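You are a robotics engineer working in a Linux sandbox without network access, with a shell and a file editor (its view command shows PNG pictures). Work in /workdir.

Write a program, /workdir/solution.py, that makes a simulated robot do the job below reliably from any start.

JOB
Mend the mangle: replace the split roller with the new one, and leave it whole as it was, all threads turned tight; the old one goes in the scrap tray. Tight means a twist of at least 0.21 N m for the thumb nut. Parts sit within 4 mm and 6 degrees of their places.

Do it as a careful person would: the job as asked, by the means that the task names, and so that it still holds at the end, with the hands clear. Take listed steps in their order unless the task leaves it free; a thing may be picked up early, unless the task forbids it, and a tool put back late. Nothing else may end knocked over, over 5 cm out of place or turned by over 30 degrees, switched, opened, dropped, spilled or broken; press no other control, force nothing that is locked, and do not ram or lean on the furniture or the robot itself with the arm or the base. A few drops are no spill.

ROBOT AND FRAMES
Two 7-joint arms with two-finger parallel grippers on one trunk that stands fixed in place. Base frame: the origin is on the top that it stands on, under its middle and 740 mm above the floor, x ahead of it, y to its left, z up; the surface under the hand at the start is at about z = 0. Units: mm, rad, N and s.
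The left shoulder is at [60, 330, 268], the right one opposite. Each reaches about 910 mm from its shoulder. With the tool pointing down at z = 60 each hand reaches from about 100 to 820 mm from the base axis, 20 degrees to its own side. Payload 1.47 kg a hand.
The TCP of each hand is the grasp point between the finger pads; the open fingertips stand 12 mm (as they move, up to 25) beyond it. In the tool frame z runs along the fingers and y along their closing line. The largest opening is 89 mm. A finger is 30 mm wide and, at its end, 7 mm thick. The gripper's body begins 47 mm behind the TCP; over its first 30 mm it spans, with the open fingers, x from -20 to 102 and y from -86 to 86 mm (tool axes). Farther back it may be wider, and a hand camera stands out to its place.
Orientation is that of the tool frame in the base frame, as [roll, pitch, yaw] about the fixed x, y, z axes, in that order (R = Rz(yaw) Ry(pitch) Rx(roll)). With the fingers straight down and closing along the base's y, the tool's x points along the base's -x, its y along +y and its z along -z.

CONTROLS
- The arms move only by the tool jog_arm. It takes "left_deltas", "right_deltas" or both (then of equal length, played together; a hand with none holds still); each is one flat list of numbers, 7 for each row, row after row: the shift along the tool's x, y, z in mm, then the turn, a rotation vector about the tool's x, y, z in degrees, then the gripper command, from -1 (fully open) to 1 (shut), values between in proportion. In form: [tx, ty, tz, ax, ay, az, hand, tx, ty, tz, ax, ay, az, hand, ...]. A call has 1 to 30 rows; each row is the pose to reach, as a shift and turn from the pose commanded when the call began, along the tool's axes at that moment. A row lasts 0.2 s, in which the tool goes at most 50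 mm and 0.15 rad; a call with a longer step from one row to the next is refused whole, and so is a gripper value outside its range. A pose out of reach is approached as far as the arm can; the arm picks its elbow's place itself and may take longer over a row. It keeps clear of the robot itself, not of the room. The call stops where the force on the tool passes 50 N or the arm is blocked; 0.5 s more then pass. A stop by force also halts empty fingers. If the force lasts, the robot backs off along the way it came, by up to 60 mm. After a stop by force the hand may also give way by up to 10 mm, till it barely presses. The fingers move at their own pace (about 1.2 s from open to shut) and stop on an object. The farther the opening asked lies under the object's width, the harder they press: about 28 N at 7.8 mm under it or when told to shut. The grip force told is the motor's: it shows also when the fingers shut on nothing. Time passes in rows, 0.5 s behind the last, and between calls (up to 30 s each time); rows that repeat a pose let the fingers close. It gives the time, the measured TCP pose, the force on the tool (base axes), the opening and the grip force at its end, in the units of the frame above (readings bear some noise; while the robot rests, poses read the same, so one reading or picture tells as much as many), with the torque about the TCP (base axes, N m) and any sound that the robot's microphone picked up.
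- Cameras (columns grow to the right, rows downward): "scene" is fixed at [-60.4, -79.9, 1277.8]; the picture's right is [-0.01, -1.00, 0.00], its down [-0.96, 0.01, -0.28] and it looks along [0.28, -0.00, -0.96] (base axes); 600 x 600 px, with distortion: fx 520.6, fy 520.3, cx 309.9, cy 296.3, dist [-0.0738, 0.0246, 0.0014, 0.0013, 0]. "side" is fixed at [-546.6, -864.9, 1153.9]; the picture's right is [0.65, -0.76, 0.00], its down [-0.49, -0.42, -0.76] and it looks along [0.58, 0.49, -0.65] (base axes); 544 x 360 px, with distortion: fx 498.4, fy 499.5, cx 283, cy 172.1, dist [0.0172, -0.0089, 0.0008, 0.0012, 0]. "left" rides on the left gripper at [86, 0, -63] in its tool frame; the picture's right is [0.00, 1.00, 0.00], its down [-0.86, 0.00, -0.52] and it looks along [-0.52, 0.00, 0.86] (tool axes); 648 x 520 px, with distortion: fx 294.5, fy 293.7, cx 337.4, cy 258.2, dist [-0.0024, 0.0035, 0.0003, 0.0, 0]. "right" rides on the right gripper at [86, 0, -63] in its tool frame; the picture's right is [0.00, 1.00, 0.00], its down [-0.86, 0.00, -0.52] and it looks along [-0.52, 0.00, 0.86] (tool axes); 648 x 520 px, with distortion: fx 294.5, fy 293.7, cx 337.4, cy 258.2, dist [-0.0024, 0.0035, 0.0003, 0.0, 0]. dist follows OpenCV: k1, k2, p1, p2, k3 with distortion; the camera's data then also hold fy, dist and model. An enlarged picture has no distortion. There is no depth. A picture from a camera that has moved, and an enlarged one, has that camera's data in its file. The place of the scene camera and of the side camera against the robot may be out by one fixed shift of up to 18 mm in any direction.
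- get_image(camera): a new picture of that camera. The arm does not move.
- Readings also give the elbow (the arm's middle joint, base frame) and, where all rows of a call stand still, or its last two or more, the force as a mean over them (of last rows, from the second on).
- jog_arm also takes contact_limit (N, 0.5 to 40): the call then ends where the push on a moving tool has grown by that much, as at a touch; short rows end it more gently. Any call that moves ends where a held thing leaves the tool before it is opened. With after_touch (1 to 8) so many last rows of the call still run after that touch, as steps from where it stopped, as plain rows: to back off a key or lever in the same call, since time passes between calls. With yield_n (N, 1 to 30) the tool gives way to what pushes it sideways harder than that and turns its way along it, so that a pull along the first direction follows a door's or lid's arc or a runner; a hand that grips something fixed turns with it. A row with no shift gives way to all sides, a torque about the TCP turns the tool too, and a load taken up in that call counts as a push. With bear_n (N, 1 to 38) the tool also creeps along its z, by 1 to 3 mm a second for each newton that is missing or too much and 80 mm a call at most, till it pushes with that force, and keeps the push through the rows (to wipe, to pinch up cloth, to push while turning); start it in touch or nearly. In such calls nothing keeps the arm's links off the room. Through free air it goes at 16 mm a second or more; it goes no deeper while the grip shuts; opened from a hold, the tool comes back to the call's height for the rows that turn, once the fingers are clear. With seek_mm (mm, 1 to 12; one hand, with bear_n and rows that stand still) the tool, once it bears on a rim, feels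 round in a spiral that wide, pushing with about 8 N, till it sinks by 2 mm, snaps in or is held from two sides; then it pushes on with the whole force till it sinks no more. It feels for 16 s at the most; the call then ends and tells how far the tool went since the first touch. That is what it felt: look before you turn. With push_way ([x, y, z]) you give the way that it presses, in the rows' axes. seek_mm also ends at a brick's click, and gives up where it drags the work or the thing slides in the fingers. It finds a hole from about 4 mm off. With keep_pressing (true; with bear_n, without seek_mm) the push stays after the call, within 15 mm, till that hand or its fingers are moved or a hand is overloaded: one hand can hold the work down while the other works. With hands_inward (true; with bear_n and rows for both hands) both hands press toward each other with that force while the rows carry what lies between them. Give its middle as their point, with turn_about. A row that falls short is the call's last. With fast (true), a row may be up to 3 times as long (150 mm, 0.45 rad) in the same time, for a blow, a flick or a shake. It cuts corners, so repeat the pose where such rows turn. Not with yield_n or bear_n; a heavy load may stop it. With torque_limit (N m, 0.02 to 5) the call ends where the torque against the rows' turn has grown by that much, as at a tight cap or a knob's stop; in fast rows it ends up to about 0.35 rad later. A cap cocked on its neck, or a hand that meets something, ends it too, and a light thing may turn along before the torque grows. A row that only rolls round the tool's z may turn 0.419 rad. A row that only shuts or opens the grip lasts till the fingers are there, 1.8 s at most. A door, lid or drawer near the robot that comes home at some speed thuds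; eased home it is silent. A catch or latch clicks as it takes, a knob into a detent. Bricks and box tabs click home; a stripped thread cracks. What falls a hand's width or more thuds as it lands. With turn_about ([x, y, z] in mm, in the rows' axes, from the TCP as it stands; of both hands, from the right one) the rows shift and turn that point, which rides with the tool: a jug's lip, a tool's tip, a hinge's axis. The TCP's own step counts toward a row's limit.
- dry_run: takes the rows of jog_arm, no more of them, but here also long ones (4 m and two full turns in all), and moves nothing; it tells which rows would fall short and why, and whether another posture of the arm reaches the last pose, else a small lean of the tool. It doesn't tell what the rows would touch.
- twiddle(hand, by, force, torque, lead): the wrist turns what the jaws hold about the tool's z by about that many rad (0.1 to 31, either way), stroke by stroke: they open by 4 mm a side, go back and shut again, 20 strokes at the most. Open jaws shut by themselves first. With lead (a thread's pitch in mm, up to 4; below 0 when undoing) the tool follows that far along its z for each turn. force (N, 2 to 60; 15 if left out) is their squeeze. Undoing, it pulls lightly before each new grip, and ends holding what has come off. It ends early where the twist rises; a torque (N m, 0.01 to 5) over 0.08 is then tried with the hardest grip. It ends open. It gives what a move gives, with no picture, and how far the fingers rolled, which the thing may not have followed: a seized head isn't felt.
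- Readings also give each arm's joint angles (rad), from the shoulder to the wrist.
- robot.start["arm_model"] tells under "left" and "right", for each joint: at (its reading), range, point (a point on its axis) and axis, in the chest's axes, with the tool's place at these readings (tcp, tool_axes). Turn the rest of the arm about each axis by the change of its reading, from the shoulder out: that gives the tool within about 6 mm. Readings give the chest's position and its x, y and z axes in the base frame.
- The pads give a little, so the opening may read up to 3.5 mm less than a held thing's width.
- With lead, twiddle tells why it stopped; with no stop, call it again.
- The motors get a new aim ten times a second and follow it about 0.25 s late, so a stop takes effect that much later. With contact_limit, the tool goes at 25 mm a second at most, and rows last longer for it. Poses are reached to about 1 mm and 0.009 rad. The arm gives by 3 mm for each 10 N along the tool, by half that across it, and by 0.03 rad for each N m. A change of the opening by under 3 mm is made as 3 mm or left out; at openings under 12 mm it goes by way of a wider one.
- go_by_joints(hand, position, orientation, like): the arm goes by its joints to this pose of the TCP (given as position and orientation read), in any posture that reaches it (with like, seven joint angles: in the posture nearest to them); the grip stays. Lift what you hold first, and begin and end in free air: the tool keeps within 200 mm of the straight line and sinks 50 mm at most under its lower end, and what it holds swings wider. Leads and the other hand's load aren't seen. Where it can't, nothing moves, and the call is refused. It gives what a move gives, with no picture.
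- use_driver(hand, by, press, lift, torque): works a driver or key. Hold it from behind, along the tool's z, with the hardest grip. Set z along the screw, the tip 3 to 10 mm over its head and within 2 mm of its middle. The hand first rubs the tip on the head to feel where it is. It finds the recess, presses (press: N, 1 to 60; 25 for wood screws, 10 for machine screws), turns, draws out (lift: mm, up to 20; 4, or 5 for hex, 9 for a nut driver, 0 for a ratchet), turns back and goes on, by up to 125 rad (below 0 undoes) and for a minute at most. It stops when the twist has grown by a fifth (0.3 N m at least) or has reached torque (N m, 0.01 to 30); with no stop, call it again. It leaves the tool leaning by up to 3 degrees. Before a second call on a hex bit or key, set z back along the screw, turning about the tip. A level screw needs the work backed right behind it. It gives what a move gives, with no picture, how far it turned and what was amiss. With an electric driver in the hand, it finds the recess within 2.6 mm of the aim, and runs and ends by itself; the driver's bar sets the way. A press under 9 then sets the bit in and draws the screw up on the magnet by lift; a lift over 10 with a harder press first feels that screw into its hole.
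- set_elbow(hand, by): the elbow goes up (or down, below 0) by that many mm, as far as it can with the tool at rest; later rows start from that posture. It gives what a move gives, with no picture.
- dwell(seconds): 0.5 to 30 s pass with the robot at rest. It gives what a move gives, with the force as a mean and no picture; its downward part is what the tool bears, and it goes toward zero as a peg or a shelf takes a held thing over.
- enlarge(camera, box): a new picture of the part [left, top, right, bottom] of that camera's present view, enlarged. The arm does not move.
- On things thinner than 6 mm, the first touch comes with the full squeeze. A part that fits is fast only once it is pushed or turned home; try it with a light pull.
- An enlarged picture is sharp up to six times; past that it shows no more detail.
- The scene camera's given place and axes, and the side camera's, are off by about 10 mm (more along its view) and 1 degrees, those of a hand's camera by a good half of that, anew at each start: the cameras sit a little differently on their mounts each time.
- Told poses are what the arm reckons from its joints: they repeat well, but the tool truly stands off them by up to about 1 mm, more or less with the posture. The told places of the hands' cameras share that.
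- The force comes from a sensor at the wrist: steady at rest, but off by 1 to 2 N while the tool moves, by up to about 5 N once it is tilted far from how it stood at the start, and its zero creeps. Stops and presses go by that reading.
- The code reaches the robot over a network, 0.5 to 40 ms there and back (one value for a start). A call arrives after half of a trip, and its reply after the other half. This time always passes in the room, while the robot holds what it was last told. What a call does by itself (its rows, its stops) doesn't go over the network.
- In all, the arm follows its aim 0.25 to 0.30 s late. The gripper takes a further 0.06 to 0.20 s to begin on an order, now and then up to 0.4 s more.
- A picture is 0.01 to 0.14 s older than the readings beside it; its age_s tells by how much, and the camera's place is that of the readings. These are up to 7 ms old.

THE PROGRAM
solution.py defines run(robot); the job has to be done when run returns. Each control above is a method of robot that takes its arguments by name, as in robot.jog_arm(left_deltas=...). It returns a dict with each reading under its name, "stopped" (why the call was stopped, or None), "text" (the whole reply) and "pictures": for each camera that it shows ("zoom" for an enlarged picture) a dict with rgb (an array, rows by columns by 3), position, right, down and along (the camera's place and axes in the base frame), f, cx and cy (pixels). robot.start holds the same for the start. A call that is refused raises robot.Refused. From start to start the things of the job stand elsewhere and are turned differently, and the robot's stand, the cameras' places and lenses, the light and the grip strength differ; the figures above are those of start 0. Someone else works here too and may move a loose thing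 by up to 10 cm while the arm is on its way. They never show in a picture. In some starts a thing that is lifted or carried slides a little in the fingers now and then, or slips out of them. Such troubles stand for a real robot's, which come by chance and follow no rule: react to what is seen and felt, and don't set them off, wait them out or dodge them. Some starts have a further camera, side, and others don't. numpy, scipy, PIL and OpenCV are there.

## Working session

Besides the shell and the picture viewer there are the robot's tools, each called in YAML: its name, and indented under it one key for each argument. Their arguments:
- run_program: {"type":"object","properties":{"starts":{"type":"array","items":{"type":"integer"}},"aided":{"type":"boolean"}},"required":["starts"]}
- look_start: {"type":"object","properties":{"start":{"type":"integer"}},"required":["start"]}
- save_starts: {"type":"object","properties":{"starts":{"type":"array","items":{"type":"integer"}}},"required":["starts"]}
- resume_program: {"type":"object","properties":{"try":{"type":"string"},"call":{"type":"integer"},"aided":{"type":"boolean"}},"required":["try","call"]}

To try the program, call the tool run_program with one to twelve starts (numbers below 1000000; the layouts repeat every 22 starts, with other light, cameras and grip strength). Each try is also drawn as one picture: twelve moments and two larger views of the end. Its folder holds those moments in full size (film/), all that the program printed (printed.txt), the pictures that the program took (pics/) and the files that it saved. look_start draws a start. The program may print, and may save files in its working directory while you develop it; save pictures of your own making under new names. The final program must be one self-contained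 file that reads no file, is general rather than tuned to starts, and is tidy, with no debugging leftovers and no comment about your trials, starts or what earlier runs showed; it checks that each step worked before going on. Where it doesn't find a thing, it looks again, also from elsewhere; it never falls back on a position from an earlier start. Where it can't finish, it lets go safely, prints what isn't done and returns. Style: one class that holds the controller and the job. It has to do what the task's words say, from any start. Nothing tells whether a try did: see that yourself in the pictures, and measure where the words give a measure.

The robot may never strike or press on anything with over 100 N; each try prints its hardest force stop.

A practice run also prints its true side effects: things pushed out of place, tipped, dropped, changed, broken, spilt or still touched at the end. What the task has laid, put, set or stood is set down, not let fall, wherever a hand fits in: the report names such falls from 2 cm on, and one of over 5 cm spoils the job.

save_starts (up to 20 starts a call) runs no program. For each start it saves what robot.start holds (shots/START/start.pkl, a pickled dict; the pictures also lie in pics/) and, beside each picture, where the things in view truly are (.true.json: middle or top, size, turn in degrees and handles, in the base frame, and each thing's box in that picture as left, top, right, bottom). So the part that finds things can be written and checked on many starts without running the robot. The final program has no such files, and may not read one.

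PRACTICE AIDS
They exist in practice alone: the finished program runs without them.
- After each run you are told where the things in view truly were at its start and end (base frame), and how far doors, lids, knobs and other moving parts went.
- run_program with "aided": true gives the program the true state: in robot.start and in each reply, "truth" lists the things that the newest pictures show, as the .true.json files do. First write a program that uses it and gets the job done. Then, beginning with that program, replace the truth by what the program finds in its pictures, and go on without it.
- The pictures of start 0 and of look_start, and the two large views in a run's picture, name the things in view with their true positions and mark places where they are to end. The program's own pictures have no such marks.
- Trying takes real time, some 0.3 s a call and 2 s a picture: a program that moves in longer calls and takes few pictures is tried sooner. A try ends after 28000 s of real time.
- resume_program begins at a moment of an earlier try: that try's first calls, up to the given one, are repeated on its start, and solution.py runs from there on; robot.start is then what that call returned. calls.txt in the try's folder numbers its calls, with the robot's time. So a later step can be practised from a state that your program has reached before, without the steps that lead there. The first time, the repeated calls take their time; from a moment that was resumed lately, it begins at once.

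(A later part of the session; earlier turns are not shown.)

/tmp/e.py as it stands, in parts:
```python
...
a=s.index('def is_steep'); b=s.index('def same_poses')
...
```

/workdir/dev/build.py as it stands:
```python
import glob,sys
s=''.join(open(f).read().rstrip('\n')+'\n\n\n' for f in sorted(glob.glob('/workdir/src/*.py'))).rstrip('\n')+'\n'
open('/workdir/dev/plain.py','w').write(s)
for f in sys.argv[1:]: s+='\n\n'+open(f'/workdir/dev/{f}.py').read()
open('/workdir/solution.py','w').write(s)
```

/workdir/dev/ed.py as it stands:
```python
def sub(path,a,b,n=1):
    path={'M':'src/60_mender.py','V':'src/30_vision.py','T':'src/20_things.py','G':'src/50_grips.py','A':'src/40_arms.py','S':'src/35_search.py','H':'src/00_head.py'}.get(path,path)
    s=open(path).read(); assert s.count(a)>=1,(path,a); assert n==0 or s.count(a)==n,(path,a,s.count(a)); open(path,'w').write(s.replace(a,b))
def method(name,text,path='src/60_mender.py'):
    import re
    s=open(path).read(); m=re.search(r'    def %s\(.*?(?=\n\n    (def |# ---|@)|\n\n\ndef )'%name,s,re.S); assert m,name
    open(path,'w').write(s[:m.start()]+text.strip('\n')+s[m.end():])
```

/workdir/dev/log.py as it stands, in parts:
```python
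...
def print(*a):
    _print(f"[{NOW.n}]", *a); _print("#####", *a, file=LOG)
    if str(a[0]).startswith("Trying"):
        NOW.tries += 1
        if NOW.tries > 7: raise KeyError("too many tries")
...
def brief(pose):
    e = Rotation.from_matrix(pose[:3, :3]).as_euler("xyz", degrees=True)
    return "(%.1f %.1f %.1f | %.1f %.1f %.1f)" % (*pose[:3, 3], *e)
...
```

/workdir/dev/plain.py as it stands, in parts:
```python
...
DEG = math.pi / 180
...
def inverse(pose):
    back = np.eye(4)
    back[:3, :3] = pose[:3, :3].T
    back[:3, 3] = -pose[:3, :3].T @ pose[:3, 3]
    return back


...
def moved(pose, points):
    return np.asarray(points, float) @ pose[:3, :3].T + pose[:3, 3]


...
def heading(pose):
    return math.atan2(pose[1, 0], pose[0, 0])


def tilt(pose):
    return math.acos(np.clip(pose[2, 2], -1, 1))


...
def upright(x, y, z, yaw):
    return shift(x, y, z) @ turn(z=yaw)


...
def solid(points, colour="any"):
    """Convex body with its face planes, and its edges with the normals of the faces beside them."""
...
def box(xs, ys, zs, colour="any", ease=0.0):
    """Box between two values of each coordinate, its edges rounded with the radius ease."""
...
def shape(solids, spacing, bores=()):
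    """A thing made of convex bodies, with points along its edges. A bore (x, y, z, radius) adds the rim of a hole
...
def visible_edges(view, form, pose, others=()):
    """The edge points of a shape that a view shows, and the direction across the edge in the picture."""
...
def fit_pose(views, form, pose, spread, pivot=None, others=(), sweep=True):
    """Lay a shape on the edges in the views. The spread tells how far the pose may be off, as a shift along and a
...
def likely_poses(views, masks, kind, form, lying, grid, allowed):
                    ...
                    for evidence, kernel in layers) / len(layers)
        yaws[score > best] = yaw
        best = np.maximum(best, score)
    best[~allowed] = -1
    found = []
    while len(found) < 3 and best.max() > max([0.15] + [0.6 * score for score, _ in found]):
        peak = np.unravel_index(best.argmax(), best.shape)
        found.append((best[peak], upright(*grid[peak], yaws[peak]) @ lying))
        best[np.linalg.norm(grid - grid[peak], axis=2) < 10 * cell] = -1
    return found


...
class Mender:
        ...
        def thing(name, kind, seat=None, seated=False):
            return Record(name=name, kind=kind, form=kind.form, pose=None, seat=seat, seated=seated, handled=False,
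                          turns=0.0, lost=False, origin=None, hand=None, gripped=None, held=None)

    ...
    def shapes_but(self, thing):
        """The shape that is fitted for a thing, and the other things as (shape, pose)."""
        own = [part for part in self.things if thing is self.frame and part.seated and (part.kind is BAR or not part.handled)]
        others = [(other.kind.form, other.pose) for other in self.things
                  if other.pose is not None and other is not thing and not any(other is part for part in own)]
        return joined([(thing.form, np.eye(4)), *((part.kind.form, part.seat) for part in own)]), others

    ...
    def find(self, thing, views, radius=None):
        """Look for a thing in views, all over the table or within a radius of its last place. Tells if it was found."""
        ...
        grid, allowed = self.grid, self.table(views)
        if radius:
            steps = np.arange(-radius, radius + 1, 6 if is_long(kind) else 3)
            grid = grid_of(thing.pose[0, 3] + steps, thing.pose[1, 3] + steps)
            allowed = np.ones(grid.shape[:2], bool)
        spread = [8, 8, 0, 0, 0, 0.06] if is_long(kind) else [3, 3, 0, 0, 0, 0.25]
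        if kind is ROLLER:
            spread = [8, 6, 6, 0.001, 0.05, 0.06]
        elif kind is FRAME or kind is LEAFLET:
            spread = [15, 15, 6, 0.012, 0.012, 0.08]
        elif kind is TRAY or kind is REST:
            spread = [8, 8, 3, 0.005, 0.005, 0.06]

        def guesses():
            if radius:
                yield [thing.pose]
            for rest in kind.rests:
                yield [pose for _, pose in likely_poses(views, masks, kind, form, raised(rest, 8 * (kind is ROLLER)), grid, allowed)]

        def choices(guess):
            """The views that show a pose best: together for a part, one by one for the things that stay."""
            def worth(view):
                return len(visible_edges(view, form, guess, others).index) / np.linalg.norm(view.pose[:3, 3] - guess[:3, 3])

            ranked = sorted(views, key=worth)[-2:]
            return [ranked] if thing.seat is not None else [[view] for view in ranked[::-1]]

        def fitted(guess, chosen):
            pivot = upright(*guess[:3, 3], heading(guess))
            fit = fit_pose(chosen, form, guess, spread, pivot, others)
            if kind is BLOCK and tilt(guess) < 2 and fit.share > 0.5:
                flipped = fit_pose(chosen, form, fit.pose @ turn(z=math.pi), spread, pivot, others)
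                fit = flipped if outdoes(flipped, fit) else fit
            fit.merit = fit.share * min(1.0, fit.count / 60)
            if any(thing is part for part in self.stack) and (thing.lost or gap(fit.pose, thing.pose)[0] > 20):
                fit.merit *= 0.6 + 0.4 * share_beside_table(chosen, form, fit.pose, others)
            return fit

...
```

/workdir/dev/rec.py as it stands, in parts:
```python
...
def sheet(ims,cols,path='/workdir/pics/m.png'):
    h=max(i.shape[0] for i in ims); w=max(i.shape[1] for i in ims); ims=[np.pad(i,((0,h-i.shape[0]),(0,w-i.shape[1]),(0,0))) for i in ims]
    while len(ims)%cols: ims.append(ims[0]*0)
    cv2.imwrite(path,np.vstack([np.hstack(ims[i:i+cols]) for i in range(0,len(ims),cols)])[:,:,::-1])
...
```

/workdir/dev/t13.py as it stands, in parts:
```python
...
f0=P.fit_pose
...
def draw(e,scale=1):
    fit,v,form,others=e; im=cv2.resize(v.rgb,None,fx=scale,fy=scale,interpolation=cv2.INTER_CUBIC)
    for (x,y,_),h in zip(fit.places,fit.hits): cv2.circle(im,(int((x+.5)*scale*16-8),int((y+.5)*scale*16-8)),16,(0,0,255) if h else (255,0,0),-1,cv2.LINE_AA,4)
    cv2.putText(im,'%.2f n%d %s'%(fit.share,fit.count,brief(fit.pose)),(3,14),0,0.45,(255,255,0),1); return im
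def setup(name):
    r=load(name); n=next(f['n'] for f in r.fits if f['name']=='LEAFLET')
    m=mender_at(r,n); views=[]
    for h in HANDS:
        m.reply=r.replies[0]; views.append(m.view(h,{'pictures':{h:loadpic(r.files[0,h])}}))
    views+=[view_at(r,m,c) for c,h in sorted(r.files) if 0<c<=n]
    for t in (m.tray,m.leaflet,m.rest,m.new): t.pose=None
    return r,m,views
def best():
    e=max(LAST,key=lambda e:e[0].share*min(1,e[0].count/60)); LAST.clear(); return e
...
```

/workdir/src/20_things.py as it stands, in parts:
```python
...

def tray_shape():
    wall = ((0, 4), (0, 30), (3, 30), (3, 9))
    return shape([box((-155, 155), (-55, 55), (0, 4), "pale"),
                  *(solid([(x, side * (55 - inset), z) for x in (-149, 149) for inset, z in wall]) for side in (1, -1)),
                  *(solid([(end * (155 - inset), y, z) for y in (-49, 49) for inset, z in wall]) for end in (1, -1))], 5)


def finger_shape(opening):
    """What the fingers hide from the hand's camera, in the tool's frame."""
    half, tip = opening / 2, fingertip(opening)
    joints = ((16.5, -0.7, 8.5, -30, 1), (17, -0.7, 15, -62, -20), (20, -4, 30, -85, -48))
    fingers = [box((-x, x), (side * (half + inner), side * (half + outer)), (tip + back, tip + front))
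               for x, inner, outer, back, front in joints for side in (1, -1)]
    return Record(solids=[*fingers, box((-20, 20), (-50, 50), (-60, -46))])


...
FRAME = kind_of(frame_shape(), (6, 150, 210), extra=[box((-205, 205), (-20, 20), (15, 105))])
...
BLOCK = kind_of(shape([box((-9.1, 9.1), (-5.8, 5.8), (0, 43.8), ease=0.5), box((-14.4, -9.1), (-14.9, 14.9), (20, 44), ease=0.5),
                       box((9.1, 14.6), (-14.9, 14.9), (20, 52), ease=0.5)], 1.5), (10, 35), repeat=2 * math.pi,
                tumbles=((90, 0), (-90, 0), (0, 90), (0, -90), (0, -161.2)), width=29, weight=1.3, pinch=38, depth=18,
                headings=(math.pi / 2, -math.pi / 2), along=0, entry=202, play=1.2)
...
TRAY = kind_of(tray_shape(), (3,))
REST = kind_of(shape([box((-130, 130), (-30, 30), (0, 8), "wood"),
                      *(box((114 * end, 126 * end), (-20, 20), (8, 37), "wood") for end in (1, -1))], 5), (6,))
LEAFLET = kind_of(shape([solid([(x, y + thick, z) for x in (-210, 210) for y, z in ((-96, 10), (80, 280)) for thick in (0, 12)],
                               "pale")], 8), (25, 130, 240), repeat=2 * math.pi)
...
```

```bash
cd /workdir; cat > dev/t15.py <<'E'
import sys,warnings,re; warnings.simplefilter('ignore'); sys.path.insert(0,'/workdir/dev')
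from t13 import *
cv2.setNumThreads(1)
def tray(h,L=155,W=55,t=3,fl=4):
    wall = ((0, fl), (0, h), (t, h), (t, fl+5))
    return shape([box((-L, L), (-W, W), (0, fl), "pale"),
                  *(solid([(x, side * (W - inset), z) for x in (-L+6, L-6) for inset, z in wall]) for side in (1, -1)),
                  *(solid([(end * (L - inset), y, z) for y in (-W+6, W-6) for inset, z in wall]) for end in (1, -1))], 5)
data=[]
for name in sys.argv[1:]:
    r,m,views=setup(name); T={t['name']:t for t in r.replies[0]['truth']}
    if not data: print(T['scrap'])
    g=upright(*T['scrap']['top'][:2],0,T['scrap']['turn']*DEG if 'turn' in T['scrap'] else 0)
    form,others=m.shapes_but(m.tray)
    rk=sorted(views,key=lambda v:len(visible_edges(v,form,g,others).index)/np.linalg.norm(v.pose[:3,3]-g[:3,3]))
    data.append((g,rk[-3:],others))
for h,L,W in [(30,155,55),(28,155,55),(26,155,55),(24,155,55),(22,155,55),(26,153,53),(26,157,57),(26,155,53),(26,153,55)]:
    form=tray(h,L,W); out=[]
    for g,rk,others in data:
        f=f0(rk,form,g,[2,2,0.5,0.003,0.003,0.02],g,others); out.append([f.share,*(inverse(g)@f.pose)[:3,3]])
    out=np.array(out); print(h,L,W,out[:,0].round(2),out.mean(0))
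E
python3 dev/t15.py 018_start1{00,02,03,04,06,08,10,11}
```

```text
{'name': 'scrap', 'top': [180.0, 50.0, 4.0], 'size': [104.0, 304.0], 'yaw': 5.0}
30 155 55 [0.05 0.54 0.27 0.06 0.19 0.5  0.68 0.65] [ 0.37 -0.56 -0.96 -1.42]
28 155 55 [0.05 0.49 0.27 0.07 0.2  0.49 0.67 0.63] [ 0.36 -0.44 -0.38 -0.91]
26 155 55 [0.06 0.53 0.27 0.07 0.19 0.42 0.61 0.57] [ 0.34 -0.32  0.06 -0.42]
24 155 55 [0.07 0.56 0.29 0.07 0.19 0.39 0.51 0.58] [0.33 0.38 0.11 0.08]
22 155 55 [0.07 0.54 0.29 0.07 0.19 0.35 0.52 0.6 ] [0.33 0.24 0.25 0.6 ]
26 153 53 [0.04 0.51 0.28 0.07 0.18 0.32 0.49 0.5 ] [ 0.3  -0.04 -0.35 -0.02]
26 157 57 [0.05 0.5  0.26 0.05 0.19 0.43 0.54 0.54] [ 0.32  0.06  0.12 -0.5 ]
26 155 53 [0.04 0.48 0.27 0.07 0.2  0.37 0.49 0.46] [ 0.3  -0.36 -0.03 -0.08]
26 153 55 [0.05 0.55 0.27 0.07 0.16 0.46 0.63 0.55] [ 0.34 -0.15 -0.27 -0.24]
```

```bash
cd /workdir; sed -i "s/T\['scrap'\]\['turn'\]\*DEG if 'turn' in T\['scrap'\] else 0/(T['scrap']['yaw']+90)*DEG/" dev/t15.py; python3 dev/t15.py 018_start1{00,02,03,04,06,08,10,11}
```

```text
{'name': 'scrap', 'top': [180.0, 50.0, 4.0], 'size': [104.0, 304.0], 'yaw': 5.0}
30 155 55 [0.66 0.55 0.49 0.73 0.57 0.62 0.67 0.65] [ 0.62 -0.32 -1.21 -2.67]
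28 155 55 [0.65 0.46 0.6  0.71 0.63 0.58 0.66 0.64] [ 0.62 -0.1  -0.4  -2.01]
26 155 55 [0.6  0.52 0.71 0.67 0.66 0.59 0.6  0.56] [ 0.61  0.09  0.1  -0.83]
24 155 55 [0.52 0.56 0.7  0.65 0.64 0.59 0.57 0.59] [0.6  0.32 0.42 0.43]
22 155 55 [0.42 0.55 0.61 0.61 0.63 0.59 0.51 0.6 ] [0.56 0.88 0.92 1.65]
26 153 53 [0.54 0.5  0.63 0.63 0.46 0.49 0.5  0.49] [ 0.53 -0.69 -0.06 -0.07]
26 157 57 [0.47 0.53 0.63 0.58 0.51 0.54 0.55 0.54] [ 0.54  0.14  0.39 -1.01]
26 155 53 [0.54 0.47 0.64 0.61 0.41 0.47 0.49 0.44] [ 0.51  0.13  0.22 -0.32]
26 153 55 [0.6  0.58 0.71 0.69 0.65 0.63 0.63 0.52] [ 0.63 -0.86  0.02 -0.74]
```

```bash
cd /workdir; python3 - <<'E'
import sys; sys.path.insert(0,'dev')
from ed import *
sub('T','wall = ((0, 4), (0, 30), (3, 30), (3, 9))','wall = ((0, 4), (0, 26), (3, 26), (3, 9))')
sub('M','''        elif kind is FRAME or kind is LEAFLET:
            spread = [15, 15, 6, 0.012, 0.012, 0.08]
        elif kind is TRAY or kind is REST:
            spread = [8, 8, 3, 0.005, 0.005, 0.06]
''','''        elif kind is FRAME:
            spread = [15, 15, 6, 0.012, 0.012, 0.08]
        elif thing.seat is None:
            spread = [8, 8, 2, 0.005, 0.005, 0.04]
''')
sub('M','''"""The views that show a pose best: together for a part, one by one for the things that stay."""''','''"""The views that show a pose best: together, but one by one for the mangle, on which they are yet to be calibrated."""''')
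sub('M','''            return [ranked] if thing.seat is not None else [[view] for view in ranked[::-1]]''','''            return [[view] for view in ranked[::-1]] if kind is FRAME else [ranked]''')
sub('M','''            if kind is BLOCK and tilt(guess) < 2 and fit.share > 0.5:''','''            if thing.seat is None and kind is not FRAME:
                rough = fit_pose(chosen, form, guess, [20, 20, 1.5, 0.003, 0.003, 0.08], pivot, others)
                fit = max(fit, fit_pose(chosen, form, rough.pose, spread, rough.pose, others), key=lambda fit: fit.share)
            if kind is BLOCK and tilt(guess) < 2 and fit.share > 0.5:''')
sub('S','''        best[np.linalg.norm(grid - grid[peak], axis=2) < 10 * cell] = -1
''','''        local = moved(inverse(upright(*grid[peak], yaws[peak])), grid)
        best[np.hypot(local[..., 0] / max(10 * cell, 0.7 * corners[:, 0].max()), local[..., 1] / (10 * cell)) < 1] = -1
''')
E
python3 dev/build.py; (python3 dev/t12.py 018_start10{0,1,2,3,4,5} 017_start2 > /tmp/a.txt &  python3 dev/t12.py 018_start1{06,07,08,09,10,11} 017_start6 017_start7 > /tmp/b.txt; wait); cat /tmp/a.txt /tmp/b.txt
```

```text
100 leaflet [914. 312.] 0.64/0.00 tray [4.4 1. ] 0.65/0.00 new [ 6.9 -1.9 -4. ] 0.71/0.33 rest [848.  47.] 0.72/0.00 3s
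101 leaflet [ 609. -301.] 0.62/0.36 tray [-2.5  1.5] 0.67/0.00 new [-1.5 -0.1 -1.8] 0.83/0.49 rest [ 347. -249.] 0.81/0.00 3s close [-2.8 -1.9] 0.77/0.59
102 leaflet [ 563. -449.] 0.69/0.40 tray [-1.4  0.5] 0.66/0.35 new [-1.6  0.2  0.2] 0.70/0.30 rest [ 302. -397.] 0.72/0.00 4s
103 leaflet [ 566. -471.] 0.77/0.38 tray [2.3 2. ] 0.75/0.52 new [-0.6 -0.2 -1.6] 0.86/0.31 rest [ 299. -399.] 0.74/0.00 4s close [ 1.1 -2.9] 0.87/0.84
104 leaflet [905. 316.] 0.85/0.00 tray [0.2 0.9] 0.61/0.49 new [ 3.8  2.3 -3.1] 0.73/0.25 rest [854.  51.] 0.70/0.39 4s close [3.5 4. ] 0.83/0.47
105 leaflet [ 561. -351.] 0.60/0.45 tray [-3.4  2.8] 0.71/0.00 new [-0.2 -0.3 -0.9] 0.79/0.25 rest False 0.48/0.00 4s
rt2 leaflet False 0.00/0.53 tray [-1.8  1.8] 0.78/0.39 new [-2.3  0.3 -2.9] 0.77/0.38 rest [ 344. -251.] 0.69/0.00 4s close [-2.9 -2.2] 0.71/0.00
106 leaflet [ 562. -550.] 0.65/0.00 tray [2.6 0. ] 0.63/0.18 new [ 0.1 -0.4 -0.9] 0.76/0.38 rest [ 364. -500.] 0.79/0.74 4s close [ 2.5 -4.2] 0.80/0.66
107 leaflet [ 565. -555.] 0.67/0.00 tray False 0.00/0.54 new [-0.8 -0.7  0.4] 0.88/0.33 rest [ 300. -500.] 0.74/0.00 3s close [-33.4   3.3] 0.82/0.79
108 leaflet [ 562. -453.] 0.71/0.00 tray [-0.2 -0.3] 0.64/0.33 new [-1.5 -0.5 -0.9] 0.74/0.32 rest [ 296. -400.] 0.70/0.00 4s close [-1.5 -2.7] 0.86/0.59
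109 leaflet [ 570. -357.] 0.67/0.41 tray [1.8 2.3] 0.64/0.00 new [-0.  -1.1 -1.4] 0.86/0.38 rest [ 299. -301.] 0.72/0.00 4s close [ 3.5 -3.3] 0.87/0.70
110 leaflet [ 562. -451.] 0.72/0.45 tray [ 1.1 -1.7] 0.63/0.39 new [ 0.4 -0.4 -1.5] 0.80/0.48 rest [ 298. -399.] 0.71/0.00 4s
111 leaflet [ 615. -283.] 0.65/0.38 tray [-0.7  3.4] 0.64/0.00 new [ 0.6 -1.6 -3.3] 0.76/0.36 rest [ 349. -250.] 0.61/0.59 4s
rt6 leaflet [910. 315.] 0.66/0.24 tray False 0.00/0.54 new [ 2.2  0.9 -5.1] 0.73/0.36 rest [847.  51.] 0.74/0.67 4s close [3.  3.6] 0.82/0.45Traceback (most recent call last):
  File "/workdir/dev/t12.py", line 13, in <module>
    r=load(name); n=next(f['n'] for f in r.fits if f['name']=='LEAFLET')
                    ~~~~^^^^^^^^^^^^^^^^^^^^^^^^^^^^^^^^^^^^^^^^^^^^^^^^
StopIteration
```

```bash
cd /workdir; cat > dev/t16.py <<'E'
import sys,warnings,re; warnings.simplefilter('ignore'); sys.path.insert(0,'/workdir/dev')
from t13 import *
ims=[]
for name in ('018_start107','017_start6'):
    r,m,views=setup(name); T={t['name']:t for t in r.replies[0]['truth']}
    g=upright(*T['scrap']['top'][:2],0,(T['scrap']['yaw']+90)*DEG)
    form,others=m.shapes_but(m.tray)
    rk=sorted(views,key=lambda v:len(visible_edges(v,form,g,others).index)/np.linalg.norm(v.pose[:3,3]-g[:3,3]))
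    for v in rk[-2:]:
        f=f0([v],form,g,[3,3,1,0.003,0.003,0.02],g,others)
        im=draw((f,v,form,others),3); a=np.maximum((f.places[:,:2].min(0)-15)*3,0).astype(int); b=((f.places[:,:2].max(0)+15)*3).astype(int)
        print(name,f.share,brief(inverse(g)@f.pose)); ims.append(im[a[1]:b[1],a[0]:b[0]])
sheet(ims,2)
E
python3 dev/t16.py
```

```text
018_start107 0.737410071942446 (-2.9 1.1 -0.3 | 0.2 0.1 0.2)
018_start107 0.6095890410958904 (-1.0 -0.8 -0.4 | 0.1 0.0 0.1)
017_start6 0.7256637168141593 (2.6 -2.8 0.5 | 0.0 -0.0 0.4)
017_start6 0.6539589442815249 (1.3 -0.1 0.3 | -0.0 0.0 0.5)
```

View /workdir/pics/m.png

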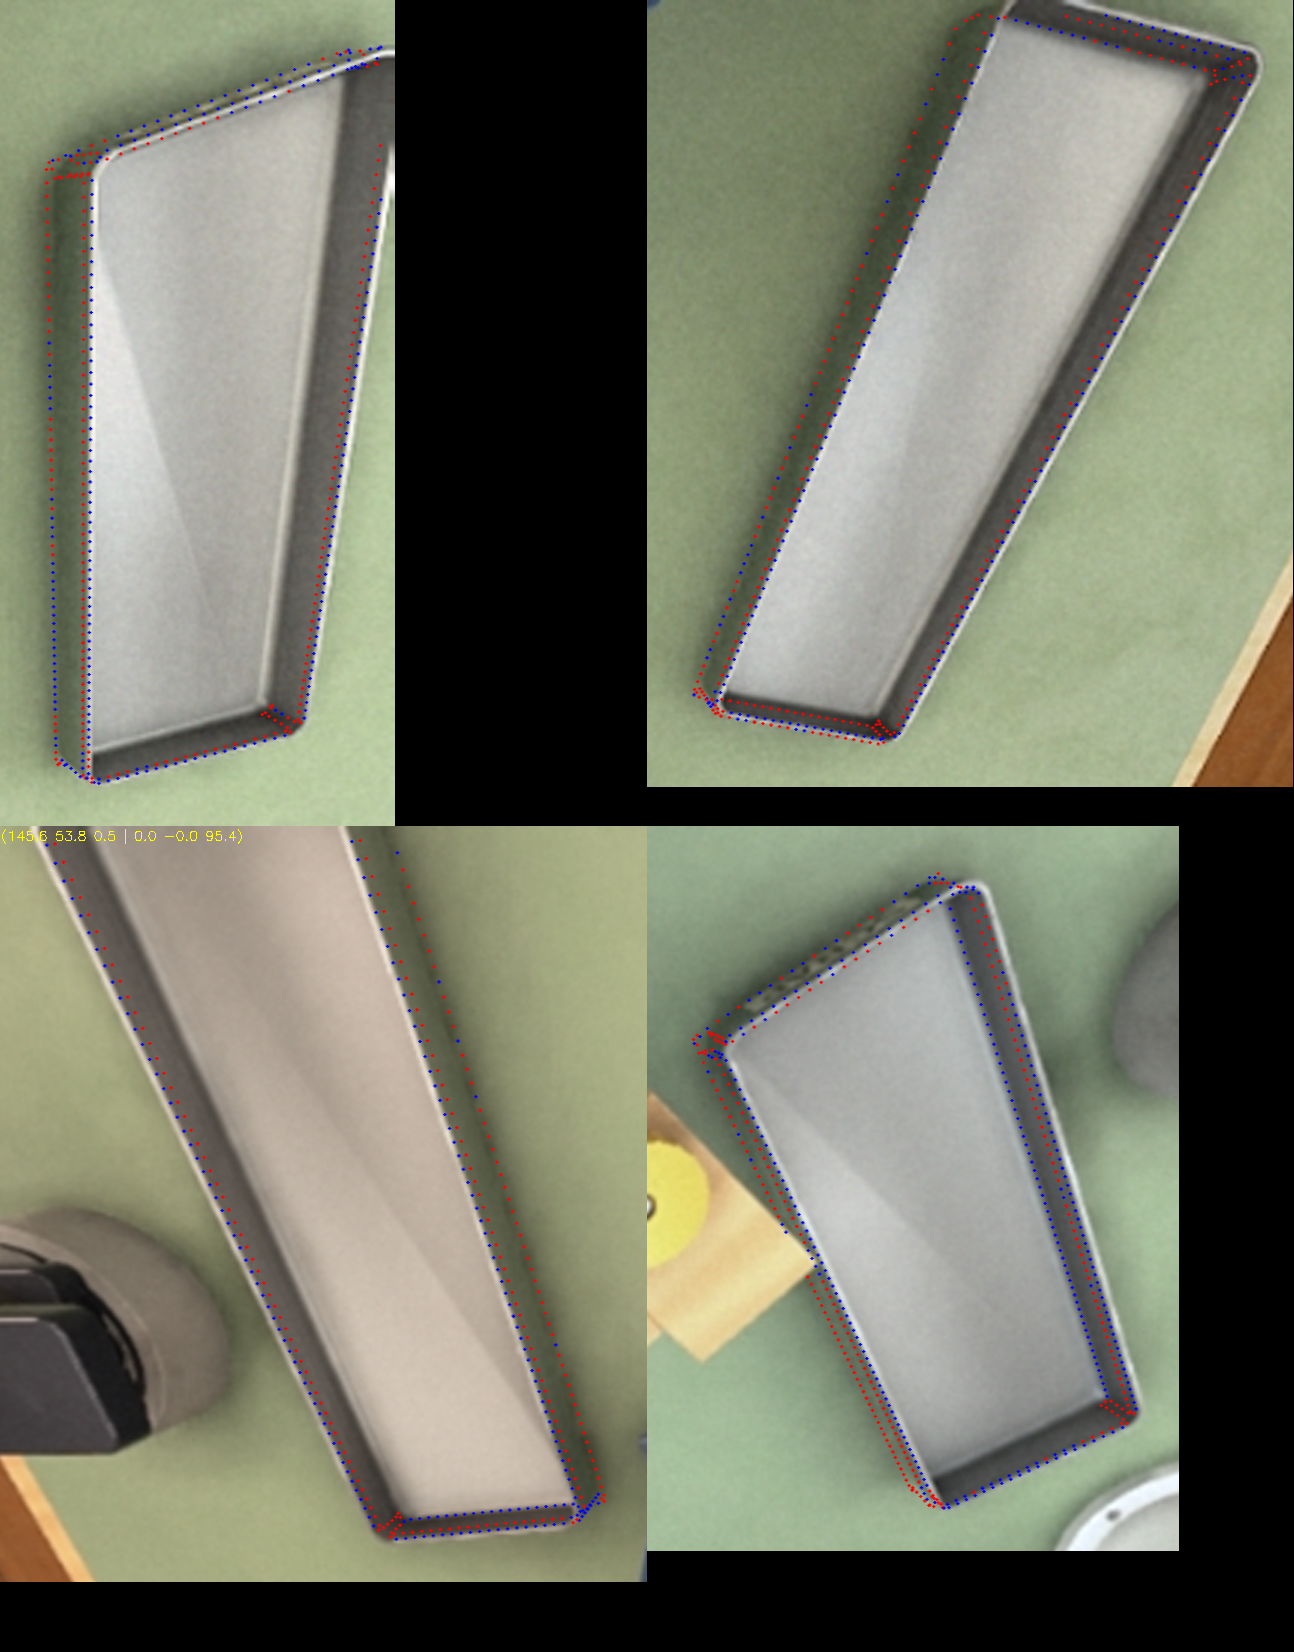

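```bash
cd /workdir; cat > dev/t15.py <<'E'
import sys,warnings,re; warnings.simplefilter('ignore'); sys.path.insert(0,'/workdir/dev')
from t13 import *
cv2.setNumThreads(1)
def tray(h,L,W,t,fi,fz):
    def ring(zs,c=0):
        return [*(box((-L+c,L-c),((W-t)*s,W*s),zs,None) for s in (1,-1)),*(box(((L-t)*e,L*e),(-W+c,W-c),zs,None) for e in (1,-1))]
    form=shape([box((-L+fi,L-fi),(-W+fi,W-fi),(fz-.5,fz),"pale"),*ring((h-.5,h),6)],5)
    form.solids+=ring((0,h-.5))
    return form
data=[]
for name in sys.argv[1:]:
    r,m,views=setup(name); T={t['name']:t for t in r.replies[0]['truth']}
    g=upright(*T['scrap']['top'][:2],0,(T['scrap']['yaw']+90)*DEG)
    form,others=m.shapes_but(m.tray)
    rk=sorted(views,key=lambda v:len(visible_edges(v,form,g,others).index)/np.linalg.norm(v.pose[:3,3]-g[:3,3]))
    data.append((g,rk[-2:],others))
def ev(p):
    form=tray(*p); out=[]
    for g,rk,others in data:
        for v in rk:
            f=f0([v],form,g,[2,2,1,0.003,0.003,0.015],g,others); out.append([f.share,*(inverse(g)@f.pose)[:3,3]])
    out=np.array(out); print(p,out[:,0].min().round(2),out.mean(0),out.std(0),flush=True); return out[:,0].mean()
p=[30,155,55,2,3,5]; best=ev(p)
for rnd in range(2):
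    for i,d in enumerate([2,1,1,1,1,2]):
        for s in (1,-1):
            while True:
                q=list(p); q[i]+=s*d
                if q[3]<1 or q[5]<1: break
                e=ev(q)
                if e>best: best,p=e,q
                else: break
print(p,best)
E
python3 dev/t15.py 018_start1{00,02,03,04,06,07,08,10,11} 017_start6
```

```text
[30, 155, 55, 2, 3, 5] 0.58 [ 0.75 -0.56  0.63 -1.72] [0.09 1.82 1.68 0.9 ]
[32, 155, 55, 2, 3, 5] 0.55 [ 0.69 -0.96  0.16 -2.29] [0.09 1.86 2.15 0.97]
[28, 155, 55, 2, 3, 5] 0.68 [ 0.79 -0.26  0.57 -1.23] [0.09 1.9  1.29 0.98]
[26, 155, 55, 2, 3, 5] 0.69 [ 0.84  0.27  0.71 -0.98] [0.09 1.97 1.32 0.93]
[24, 155, 55, 2, 3, 5] 0.53 [ 0.78  0.46  1.08 -0.33] [0.13 2.14 1.75 1.01]
[26, 156, 55, 2, 3, 5] 0.7 [ 0.83  0.11  1.01 -1.38] [0.07 2.07 1.58 0.8 ]
[26, 154, 55, 2, 3, 5] 0.64 [ 0.84  0.05  0.59 -0.53] [0.1  1.89 1.37 0.85]
[26, 155, 56, 2, 3, 5] 0.57 [ 0.72  0.22  0.93 -1.44] [0.1  1.99 1.31 1.31]
[26, 155, 54, 2, 3, 5] 0.65 [ 0.78 -0.13  0.61  0.06] [0.1  1.98 1.31 0.81]
[26, 155, 55, 3, 3, 5] 0.57 [ 0.7   0.07  0.99 -0.59] [0.11 2.16 1.3  0.91]
[26, 155, 55, 1, 3, 5] 0.82 [ 0.95  0.1   1.28 -1.8 ] [0.04 2.   1.53 1.51]
[26, 155, 55, 1, 4, 5] 0.85 [ 0.94  0.01  1.22 -1.49] [0.04 1.98 1.54 1.31]
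[26, 155, 55, 1, 2, 5] 0.79 [ 0.91  0.07  1.27 -1.88] [0.05 2.06 1.55 1.54]
[26, 155, 55, 1, 3, 7] 0.73 [ 0.88 -0.12  1.22 -1.88] [0.08 1.81 1.64 1.62]
[26, 155, 55, 1, 3, 3] 0.83 [ 0.93  0.09  1.25 -1.51] [0.04 1.99 1.59 1.42]
[28, 155, 55, 1, 3, 5] 0.79 [ 0.91 -0.15  0.96 -2.46] [0.05 1.91 1.38 1.5 ]
[24, 155, 55, 1, 3, 5] 0.73 [ 0.89  0.41  1.59 -0.99] [0.08 2.15 1.8  1.58]
[26, 156, 55, 1, 3, 5] 0.81 [ 0.93  0.3   1.16 -2.27] [0.06 1.97 1.91 1.43]
[26, 154, 55, 1, 3, 5] 0.84 [ 0.95 -0.1   1.02 -1.01] [0.04 1.88 1.2  1.4 ]
[26, 153, 55, 1, 3, 5] 0.78 [ 0.93 -0.15  0.71 -0.34] [0.05 1.89 1.09 1.12]
[26, 154, 56, 1, 3, 5] 0.7 [ 0.82  0.08  1.05 -1.83] [0.07 1.85 1.47 1.38]
[26, 154, 54, 1, 3, 5] 0.9 [ 0.96 -0.25  0.39  0.16] [0.03 1.86 1.34 1.22]
[26, 154, 53, 1, 3, 5] 0.72 [ 0.85 -0.67  0.23  1.53] [0.08 1.96 1.46 1.43]
[26, 154, 54, 2, 3, 5] 0.63 [ 0.79 -0.12  0.38  0.52] [0.11 1.85 1.24 0.82]
[26, 154, 54, 1, 4, 5] 0.79 [ 0.95 -0.34  0.45  0.47] [0.05 1.87 1.37 1.19]
[26, 154, 54, 1, 2, 5] 0.89 [ 0.94 -0.39  0.38  0.12] [0.03 1.87 1.34 1.18]
[26, 154, 54, 1, 3, 7] 0.73 [ 0.92 -0.36  0.38  0.03] [0.07 1.84 1.35 1.18]
[26, 154, 54, 1, 3, 3] 0.79 [ 0.94 -0.24  0.46  0.4 ] [0.06 1.86 1.37 1.29]
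[26, 154, 54, 1, 3, 5] 0.9637779949574595
```

```bash
cd /workdir; python3 - <<'E'
import sys,re; sys.path.insert(0,'dev')
from ed import *
s=open('src/20_things.py').read()
a=s.index('def tray_shape'); b=s.index('def finger_shape')
s=s[:a]+'''def tray_shape():
    """Only the tray's floor and rim show edges; its walls hide what is behind them."""
    def walls(heights, corner):
        return [*(box((corner - 154, 154 - corner), (53 * side, 54 * side), heights, None) for side in (1, -1)),
                *(box((153 * end, 154 * end), (corner - 54, 54 - corner), heights, None) for end in (1, -1))]

    form = shape([box((-151, 151), (-51, 51), (0, 5), "pale"), *walls((25.5, 26), 6)], 5)
    form.solids += walls((0, 25.5), 0)
    return form


'''+s[b:]
open('src/20_things.py','w').write(s)
E
python3 dev/build.py; (python3 dev/t12.py 018_start10{0,1,2,3,4,5} 017_start2 > /tmp/a.txt &  python3 dev/t12.py 018_start1{06,07,08,09,10,11} 017_start6 > /tmp/b.txt; wait); cat /tmp/a.txt /tmp/b.txt
```

```text
100 leaflet [914. 312.] 0.64/0.00 tray [1.3 0.8] 0.89/0.49 new [ 6.9 -1.9 -4. ] 0.71/0.32 rest [848.  47.] 0.72/0.00 4s
101 leaflet [ 609. -301.] 0.62/0.36 tray [0.1 3.8] 0.94/0.23 new [-1.5 -0.1 -1.8] 0.83/0.33 rest [ 347. -249.] 0.81/0.00 4s close [0.2 1.6] 0.72/0.52
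102 leaflet [ 563. -449.] 0.69/0.40 tray [-2.8  0.8] 0.90/0.31 new [-1.6  0.2  0.2] 0.70/0.30 rest [ 302. -397.] 0.72/0.00 4s
103 leaflet [ 566. -471.] 0.77/0.38 tray [-0.6  0.4] 0.90/0.00 new [-0.6 -0.2 -1.6] 0.86/0.36 rest [ 299. -399.] 0.74/0.00 3s close [0.1 0.4] 0.75/0.48
104 leaflet [905. 316.] 0.85/0.00 tray [-0.5 -0.6] 0.99/0.68 new [ 3.8  2.3 -3.1] 0.73/0.26 rest [854.  51.] 0.70/0.39 3s close [-0.7  0.1] 0.72/0.49
105 leaflet [ 561. -351.] 0.60/0.45 tray [-0.6  3.1] 0.80/0.28 new [-0.2 -0.3 -0.9] 0.79/0.30 rest False 0.48/0.00 4s
rt2 leaflet False 0.00/0.53 tray [ 1.5 -0.6] 0.83/0.00 new [-2.3  0.3 -2.9] 0.77/0.38 rest [ 344. -251.] 0.69/0.00 3s close [-1.8 -0.3] 0.87/0.47
106 leaflet [ 562. -550.] 0.65/0.00 tray [-1.1  1.4] 0.87/0.51 new [ 0.1 -0.4 -0.9] 0.76/0.38 rest [ 364. -500.] 0.79/0.74 4s close [0.1 0.5] 0.68/0.53
107 leaflet [ 565. -555.] 0.67/0.00 tray [-2.9  1.7] 0.84/0.21 new [-0.8 -0.7  0.4] 0.88/0.21 rest [ 300. -500.] 0.74/0.00 4s close [1.4 0.7] 0.71/0.52
108 leaflet [ 562. -453.] 0.71/0.00 tray [2.2 1.3] 0.91/0.00 new [-1.5 -0.5 -0.9] 0.74/0.27 rest [ 296. -400.] 0.70/0.00 3s close [-0.3 -0.3] 0.65/0.00
109 leaflet [ 570. -357.] 0.67/0.41 tray [-0.8  1.7] 0.95/0.59 new [-0.  -1.1 -1.4] 0.86/0.38 rest [ 299. -301.] 0.72/0.00 4s close [0.5 0.4] 0.76/0.55
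110 leaflet [ 562. -451.] 0.72/0.45 tray [-0.8 -0.9] 0.92/0.45 new [ 0.4 -0.4 -1.5] 0.80/0.49 rest [ 298. -399.] 0.71/0.00 4s
111 leaflet [ 615. -283.] 0.65/0.38 tray [-1.5  3.5] 0.91/0.33 new [ 0.6 -1.6 -3.3] 0.76/0.27 rest [ 349. -250.] 0.61/0.59 4s
rt6 leaflet [910. 315.] 0.66/0.24 tray [-1.9  0.3] 0.74/0.00 new [ 2.2  0.9 -5.1] 0.73/0.36 rest [847.  51.] 0.74/0.67 3s close [-0.5 -1.1] 0.74/0.51
```

```bash
cd /workdir; cat > dev/t16.py <<'E'
import sys,warnings,re; warnings.simplefilter('ignore'); sys.path.insert(0,'/workdir/dev')
from t13 import *
ims=[]
for name in ('017_start2','018_start105','018_start100'):
    r,m,views=setup(name); m.find(m.leaflet,views); e=best(); g=e[0].pose
    form,others=m.shapes_but(m.leaflet)
    rk=sorted(views,key=lambda v:len(visible_edges(v,form,g,others).index)/np.linalg.norm(v.pose[:3,3]-g[:3,3]))
    for v in rk[-2:]:
        f=f0([v],form,g,[.01,.01,.01,0,0,0],g,others)
        im=draw((f,v,form,others),1.2); ims.append(im)
sheet(ims,2)
E
python3 dev/t16.py
```

```text
(no output)
```

View /workdir/pics/m.png

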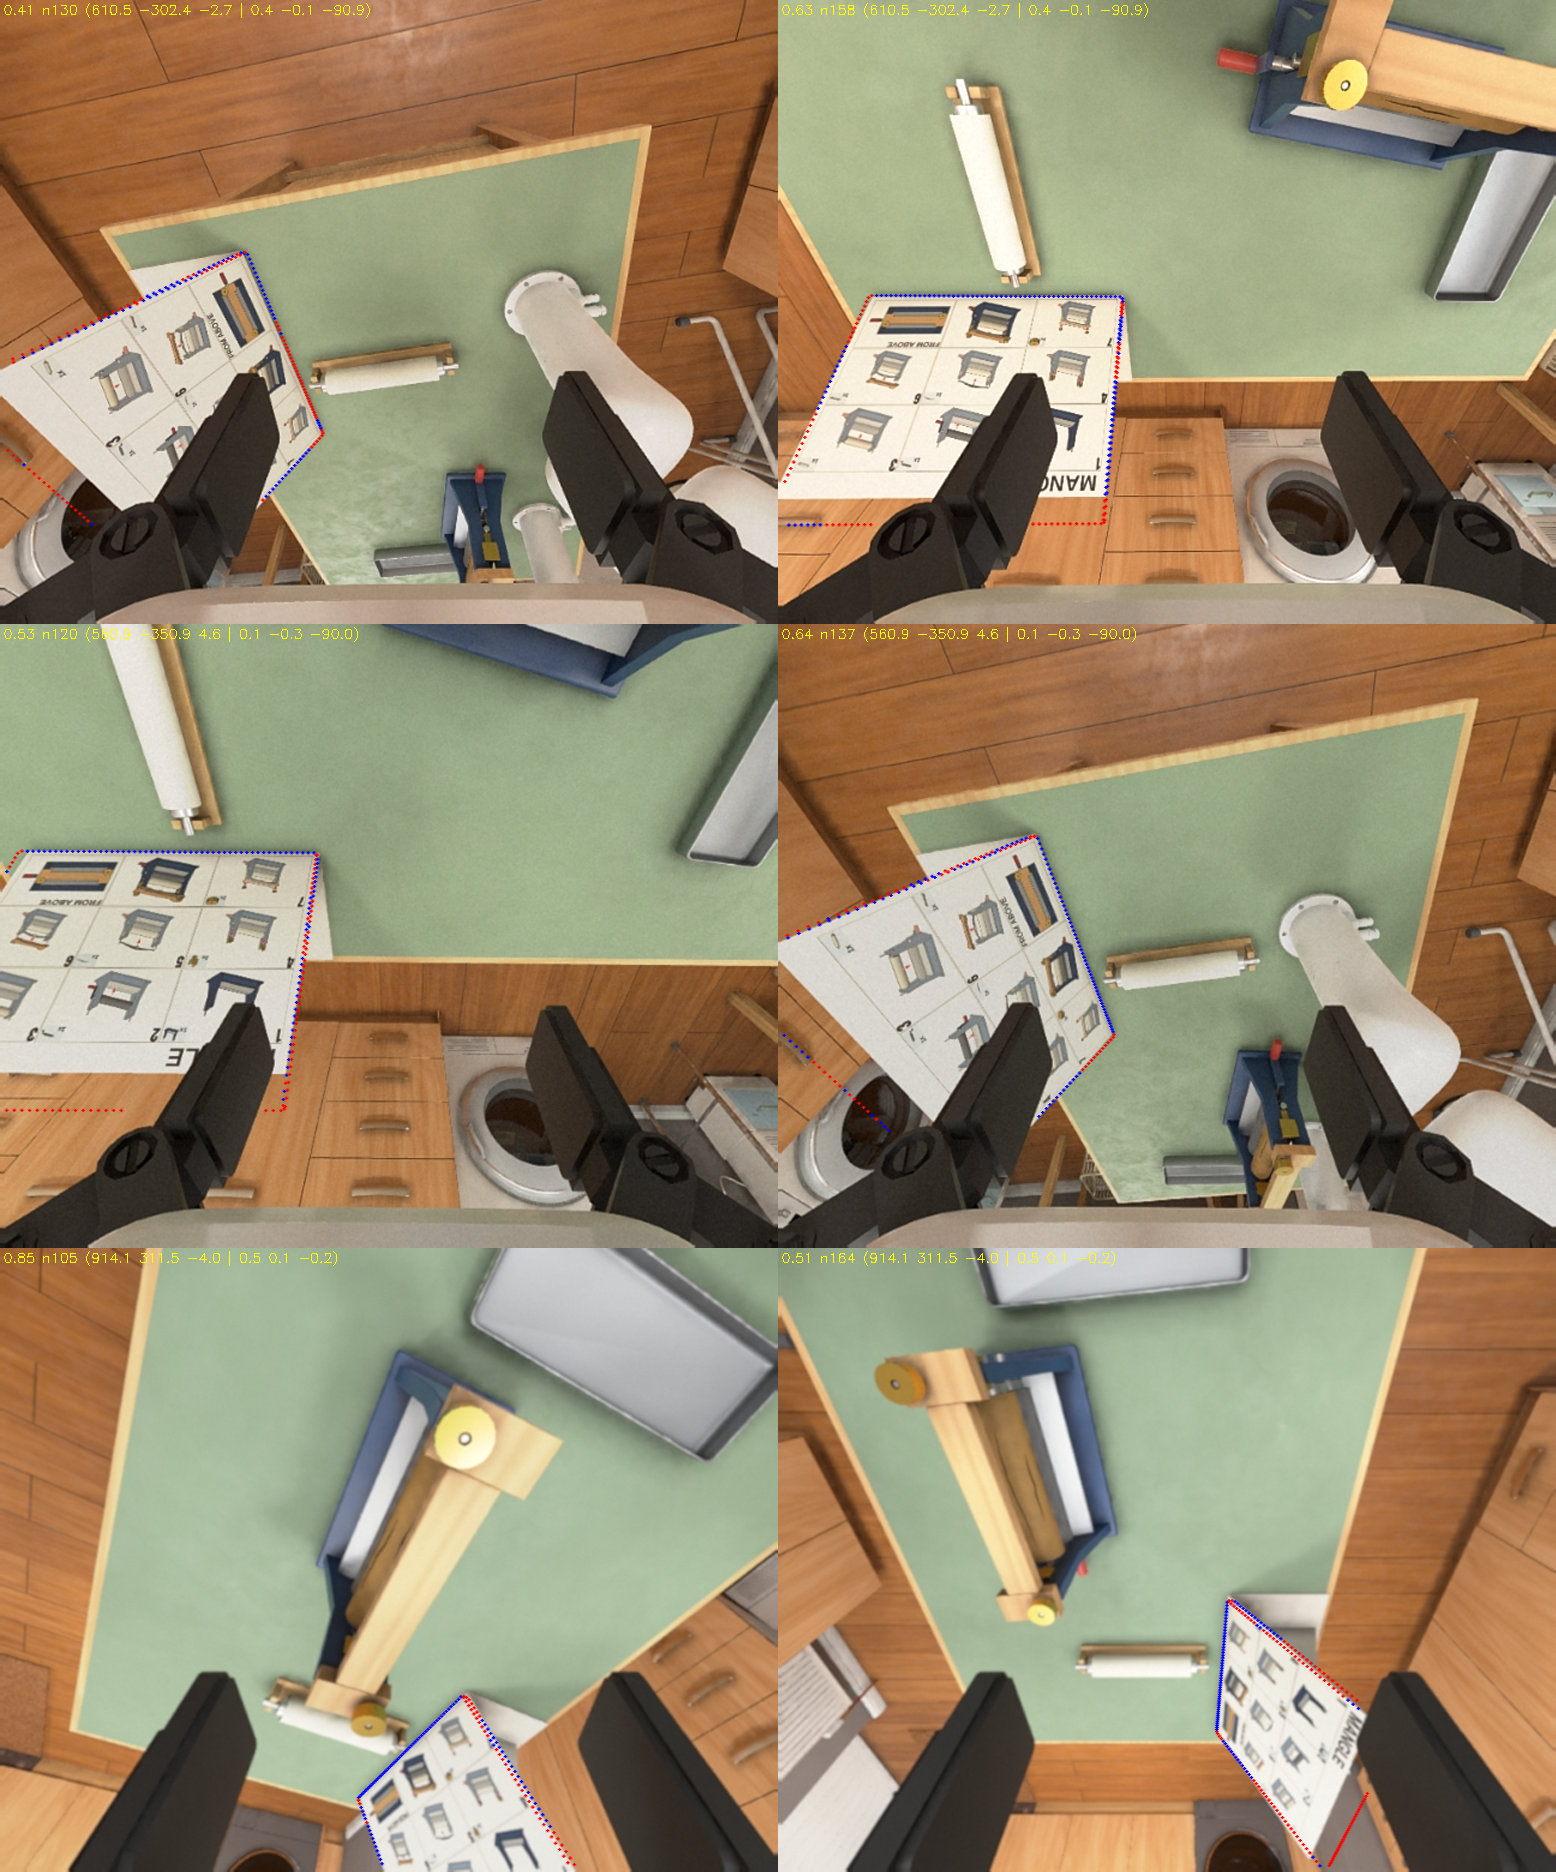

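```bash
cd /workdir; cat > dev/t15.py <<'E'
import sys,warnings,re; warnings.simplefilter('ignore'); sys.path.insert(0,'/workdir/dev')
from t13 import *
cv2.setNumThreads(1)
def sheet_(L,z0,length,ang,t):
    a=ang*DEG
    return shape([solid([(x, y + thick, z) for x in (-L, L) for y, z in ((-96, z0), (-96+length*math.cos(a), z0+length*math.sin(a))) for thick in (0, t)],"pale")], 8)
data=[]
for name in sys.argv[1:]:
    r,m,views=setup(name); m.find(m.leaflet,views); g=best()[0].pose; g=upright(*g[:2,3],0,heading(g))
    form,others=m.shapes_but(m.leaflet)
    rk=sorted(views,key=lambda v:len(visible_edges(v,form,g,others).index)/np.linalg.norm(v.pose[:3,3]-g[:3,3]))
    data.append((g,rk[-3:],others))
def ev(p):
    form=sheet_(*p); out=[]
    for g,rk,others in data:
        f=f0(rk,form,g,[4,4,0.7,0.002,0.002,0.015],g,others); out.append([f.share,*(inverse(g)@f.pose)[:3,3]])
    out=np.array(out); print(p,out[:,0].min().round(2),out.mean(0),flush=True); return out[:,0].mean()
b=0
for L in (293,297,301,305):
  for a in (55,57,59):
    p=[210,10,L,a,1]; e=ev(p)
    if e>b: b,pb=e,p
p=pb
for rnd in range(2):
    for i,d in enumerate([1,2,2,0.5,1]):
        for s in (1,-1):
            while True:
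                q=list(p); q[i]+=s*d
                if q[4]<1: break
                e=ev(q)
                if e>b: b,p=e,q
                else: break
print(p,b)
E
python3 dev/t15.py 018_start1{00,01,02,04,05,07,10,11} 017_start{2,6}
```

```text
[210, 10, 293, 55, 1] 0.52 [ 0.58 -1.11 -0.62  0.32]
[210, 10, 293, 57, 1] 0.49 [ 0.59 -2.19  0.14  0.86]
[210, 10, 293, 59, 1] 0.5 [ 0.63 -3.18  1.36 -0.57]
[210, 10, 297, 55, 1] 0.48 [ 0.62 -1.23 -0.52 -0.45]
[210, 10, 297, 57, 1] 0.6 [ 0.68 -2.42 -0.56 -0.42]
[210, 10, 297, 59, 1] 0.54 [ 0.73 -2.86  1.11 -1.07]
[210, 10, 301, 55, 1] 0.47 [ 0.56 -0.8  -0.41 -0.62]
[210, 10, 301, 57, 1] 0.5 [ 0.6  -2.44 -0.51 -0.69]
[210, 10, 301, 59, 1] 0.52 [ 0.72 -2.83  0.7  -2.95]
[210, 10, 305, 55, 1] 0.46 [ 0.55 -1.13 -0.4  -0.15]
[210, 10, 305, 57, 1] 0.52 [ 0.59 -2.32 -0.41 -0.48]
[210, 10, 305, 59, 1] 0.52 [ 0.67 -3.02  0.69 -1.89]
[211, 10, 297, 59, 1] 0.56 [ 0.73 -2.96  0.93 -0.94]
[212, 10, 297, 59, 1] 0.57 [ 0.7  -3.16  0.63 -0.68]
[210, 10, 297, 59, 1] 0.54 [ 0.73 -2.86  1.11 -1.07]
[211, 12, 297, 59, 1] 0.56 [ 0.7  -3.43  0.59 -1.84]
[211, 8, 297, 59, 1] 0.54 [ 0.75 -2.75  1.01 -0.04]
[211, 6, 297, 59, 1] 0.63 [ 0.75 -2.51  1.3   0.84]
[211, 8, 299, 59, 1] 0.56 [ 0.77 -2.64  1.11 -0.93]
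[211, 8, 301, 59, 1] 0.63 [ 0.77 -2.61  1.08 -2.07]
[211, 8, 303, 59, 1] 0.58 [ 0.72 -2.45  0.83 -1.46]
[211, 8, 299, 59, 1] 0.56 [ 0.77 -2.64  1.11 -0.93]
[211, 8, 301, 59.5, 1] 0.56 [ 0.77 -2.56  1.47 -2.27]
[211, 8, 301, 60.0, 1] 0.52 [ 0.76 -2.52  2.02 -2.67]
[211, 8, 301, 59.0, 1] 0.63 [ 0.77 -2.61  1.08 -2.07]
[211, 8, 301, 59.5, 2] 0.64 [ 0.77 -2.34  1.3  -2.47]
[211, 8, 301, 59.5, 3] 0.64 [ 0.77 -2.53  1.11 -2.47]
[211, 8, 301, 59.5, 1] 0.56 [ 0.77 -2.56  1.47 -2.27]
[212, 8, 301, 59.5, 2] 0.6 [ 0.75 -2.46  1.52 -2.84]
[210, 8, 301, 59.5, 2] 0.57 [ 0.76 -2.56  1.42 -2.59]
[211, 10, 301, 59.5, 2] 0.6 [ 0.74 -3.2   0.84 -2.93]
[211, 6, 301, 59.5, 2] 0.62 [ 0.78 -2.3   1.72 -1.47]
[211, 4, 301, 59.5, 2] 0.59 [ 0.8  -2.22  1.86 -0.23]
[211, 2, 301, 59.5, 2] 0.58 [ 0.81 -2.08  2.05  1.16]
[211, 0, 301, 59.5, 2] 0.59 [ 0.78 -1.5   3.03  1.86]
[211, 2, 303, 59.5, 2] 0.53 [ 0.75 -2.35  2.12  0.08]
[211, 2, 299, 59.5, 2] 0.62 [ 0.78 -2.11  2.17  2.06]
[211, 2, 301, 60.0, 2] 0.59 [ 0.8  -2.01  2.5   0.75]
[211, 2, 301, 59.0, 2] 0.65 [ 0.77 -2.12  2.02  1.11]
[211, 2, 301, 59.5, 3] 0.62 [ 0.79 -2.11  2.09  0.8 ]
[211, 2, 301, 59.5, 1] 0.61 [ 0.8  -2.13  2.17  1.4 ]
[211, 2, 301, 59.5, 2] 0.8069026872235181
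```

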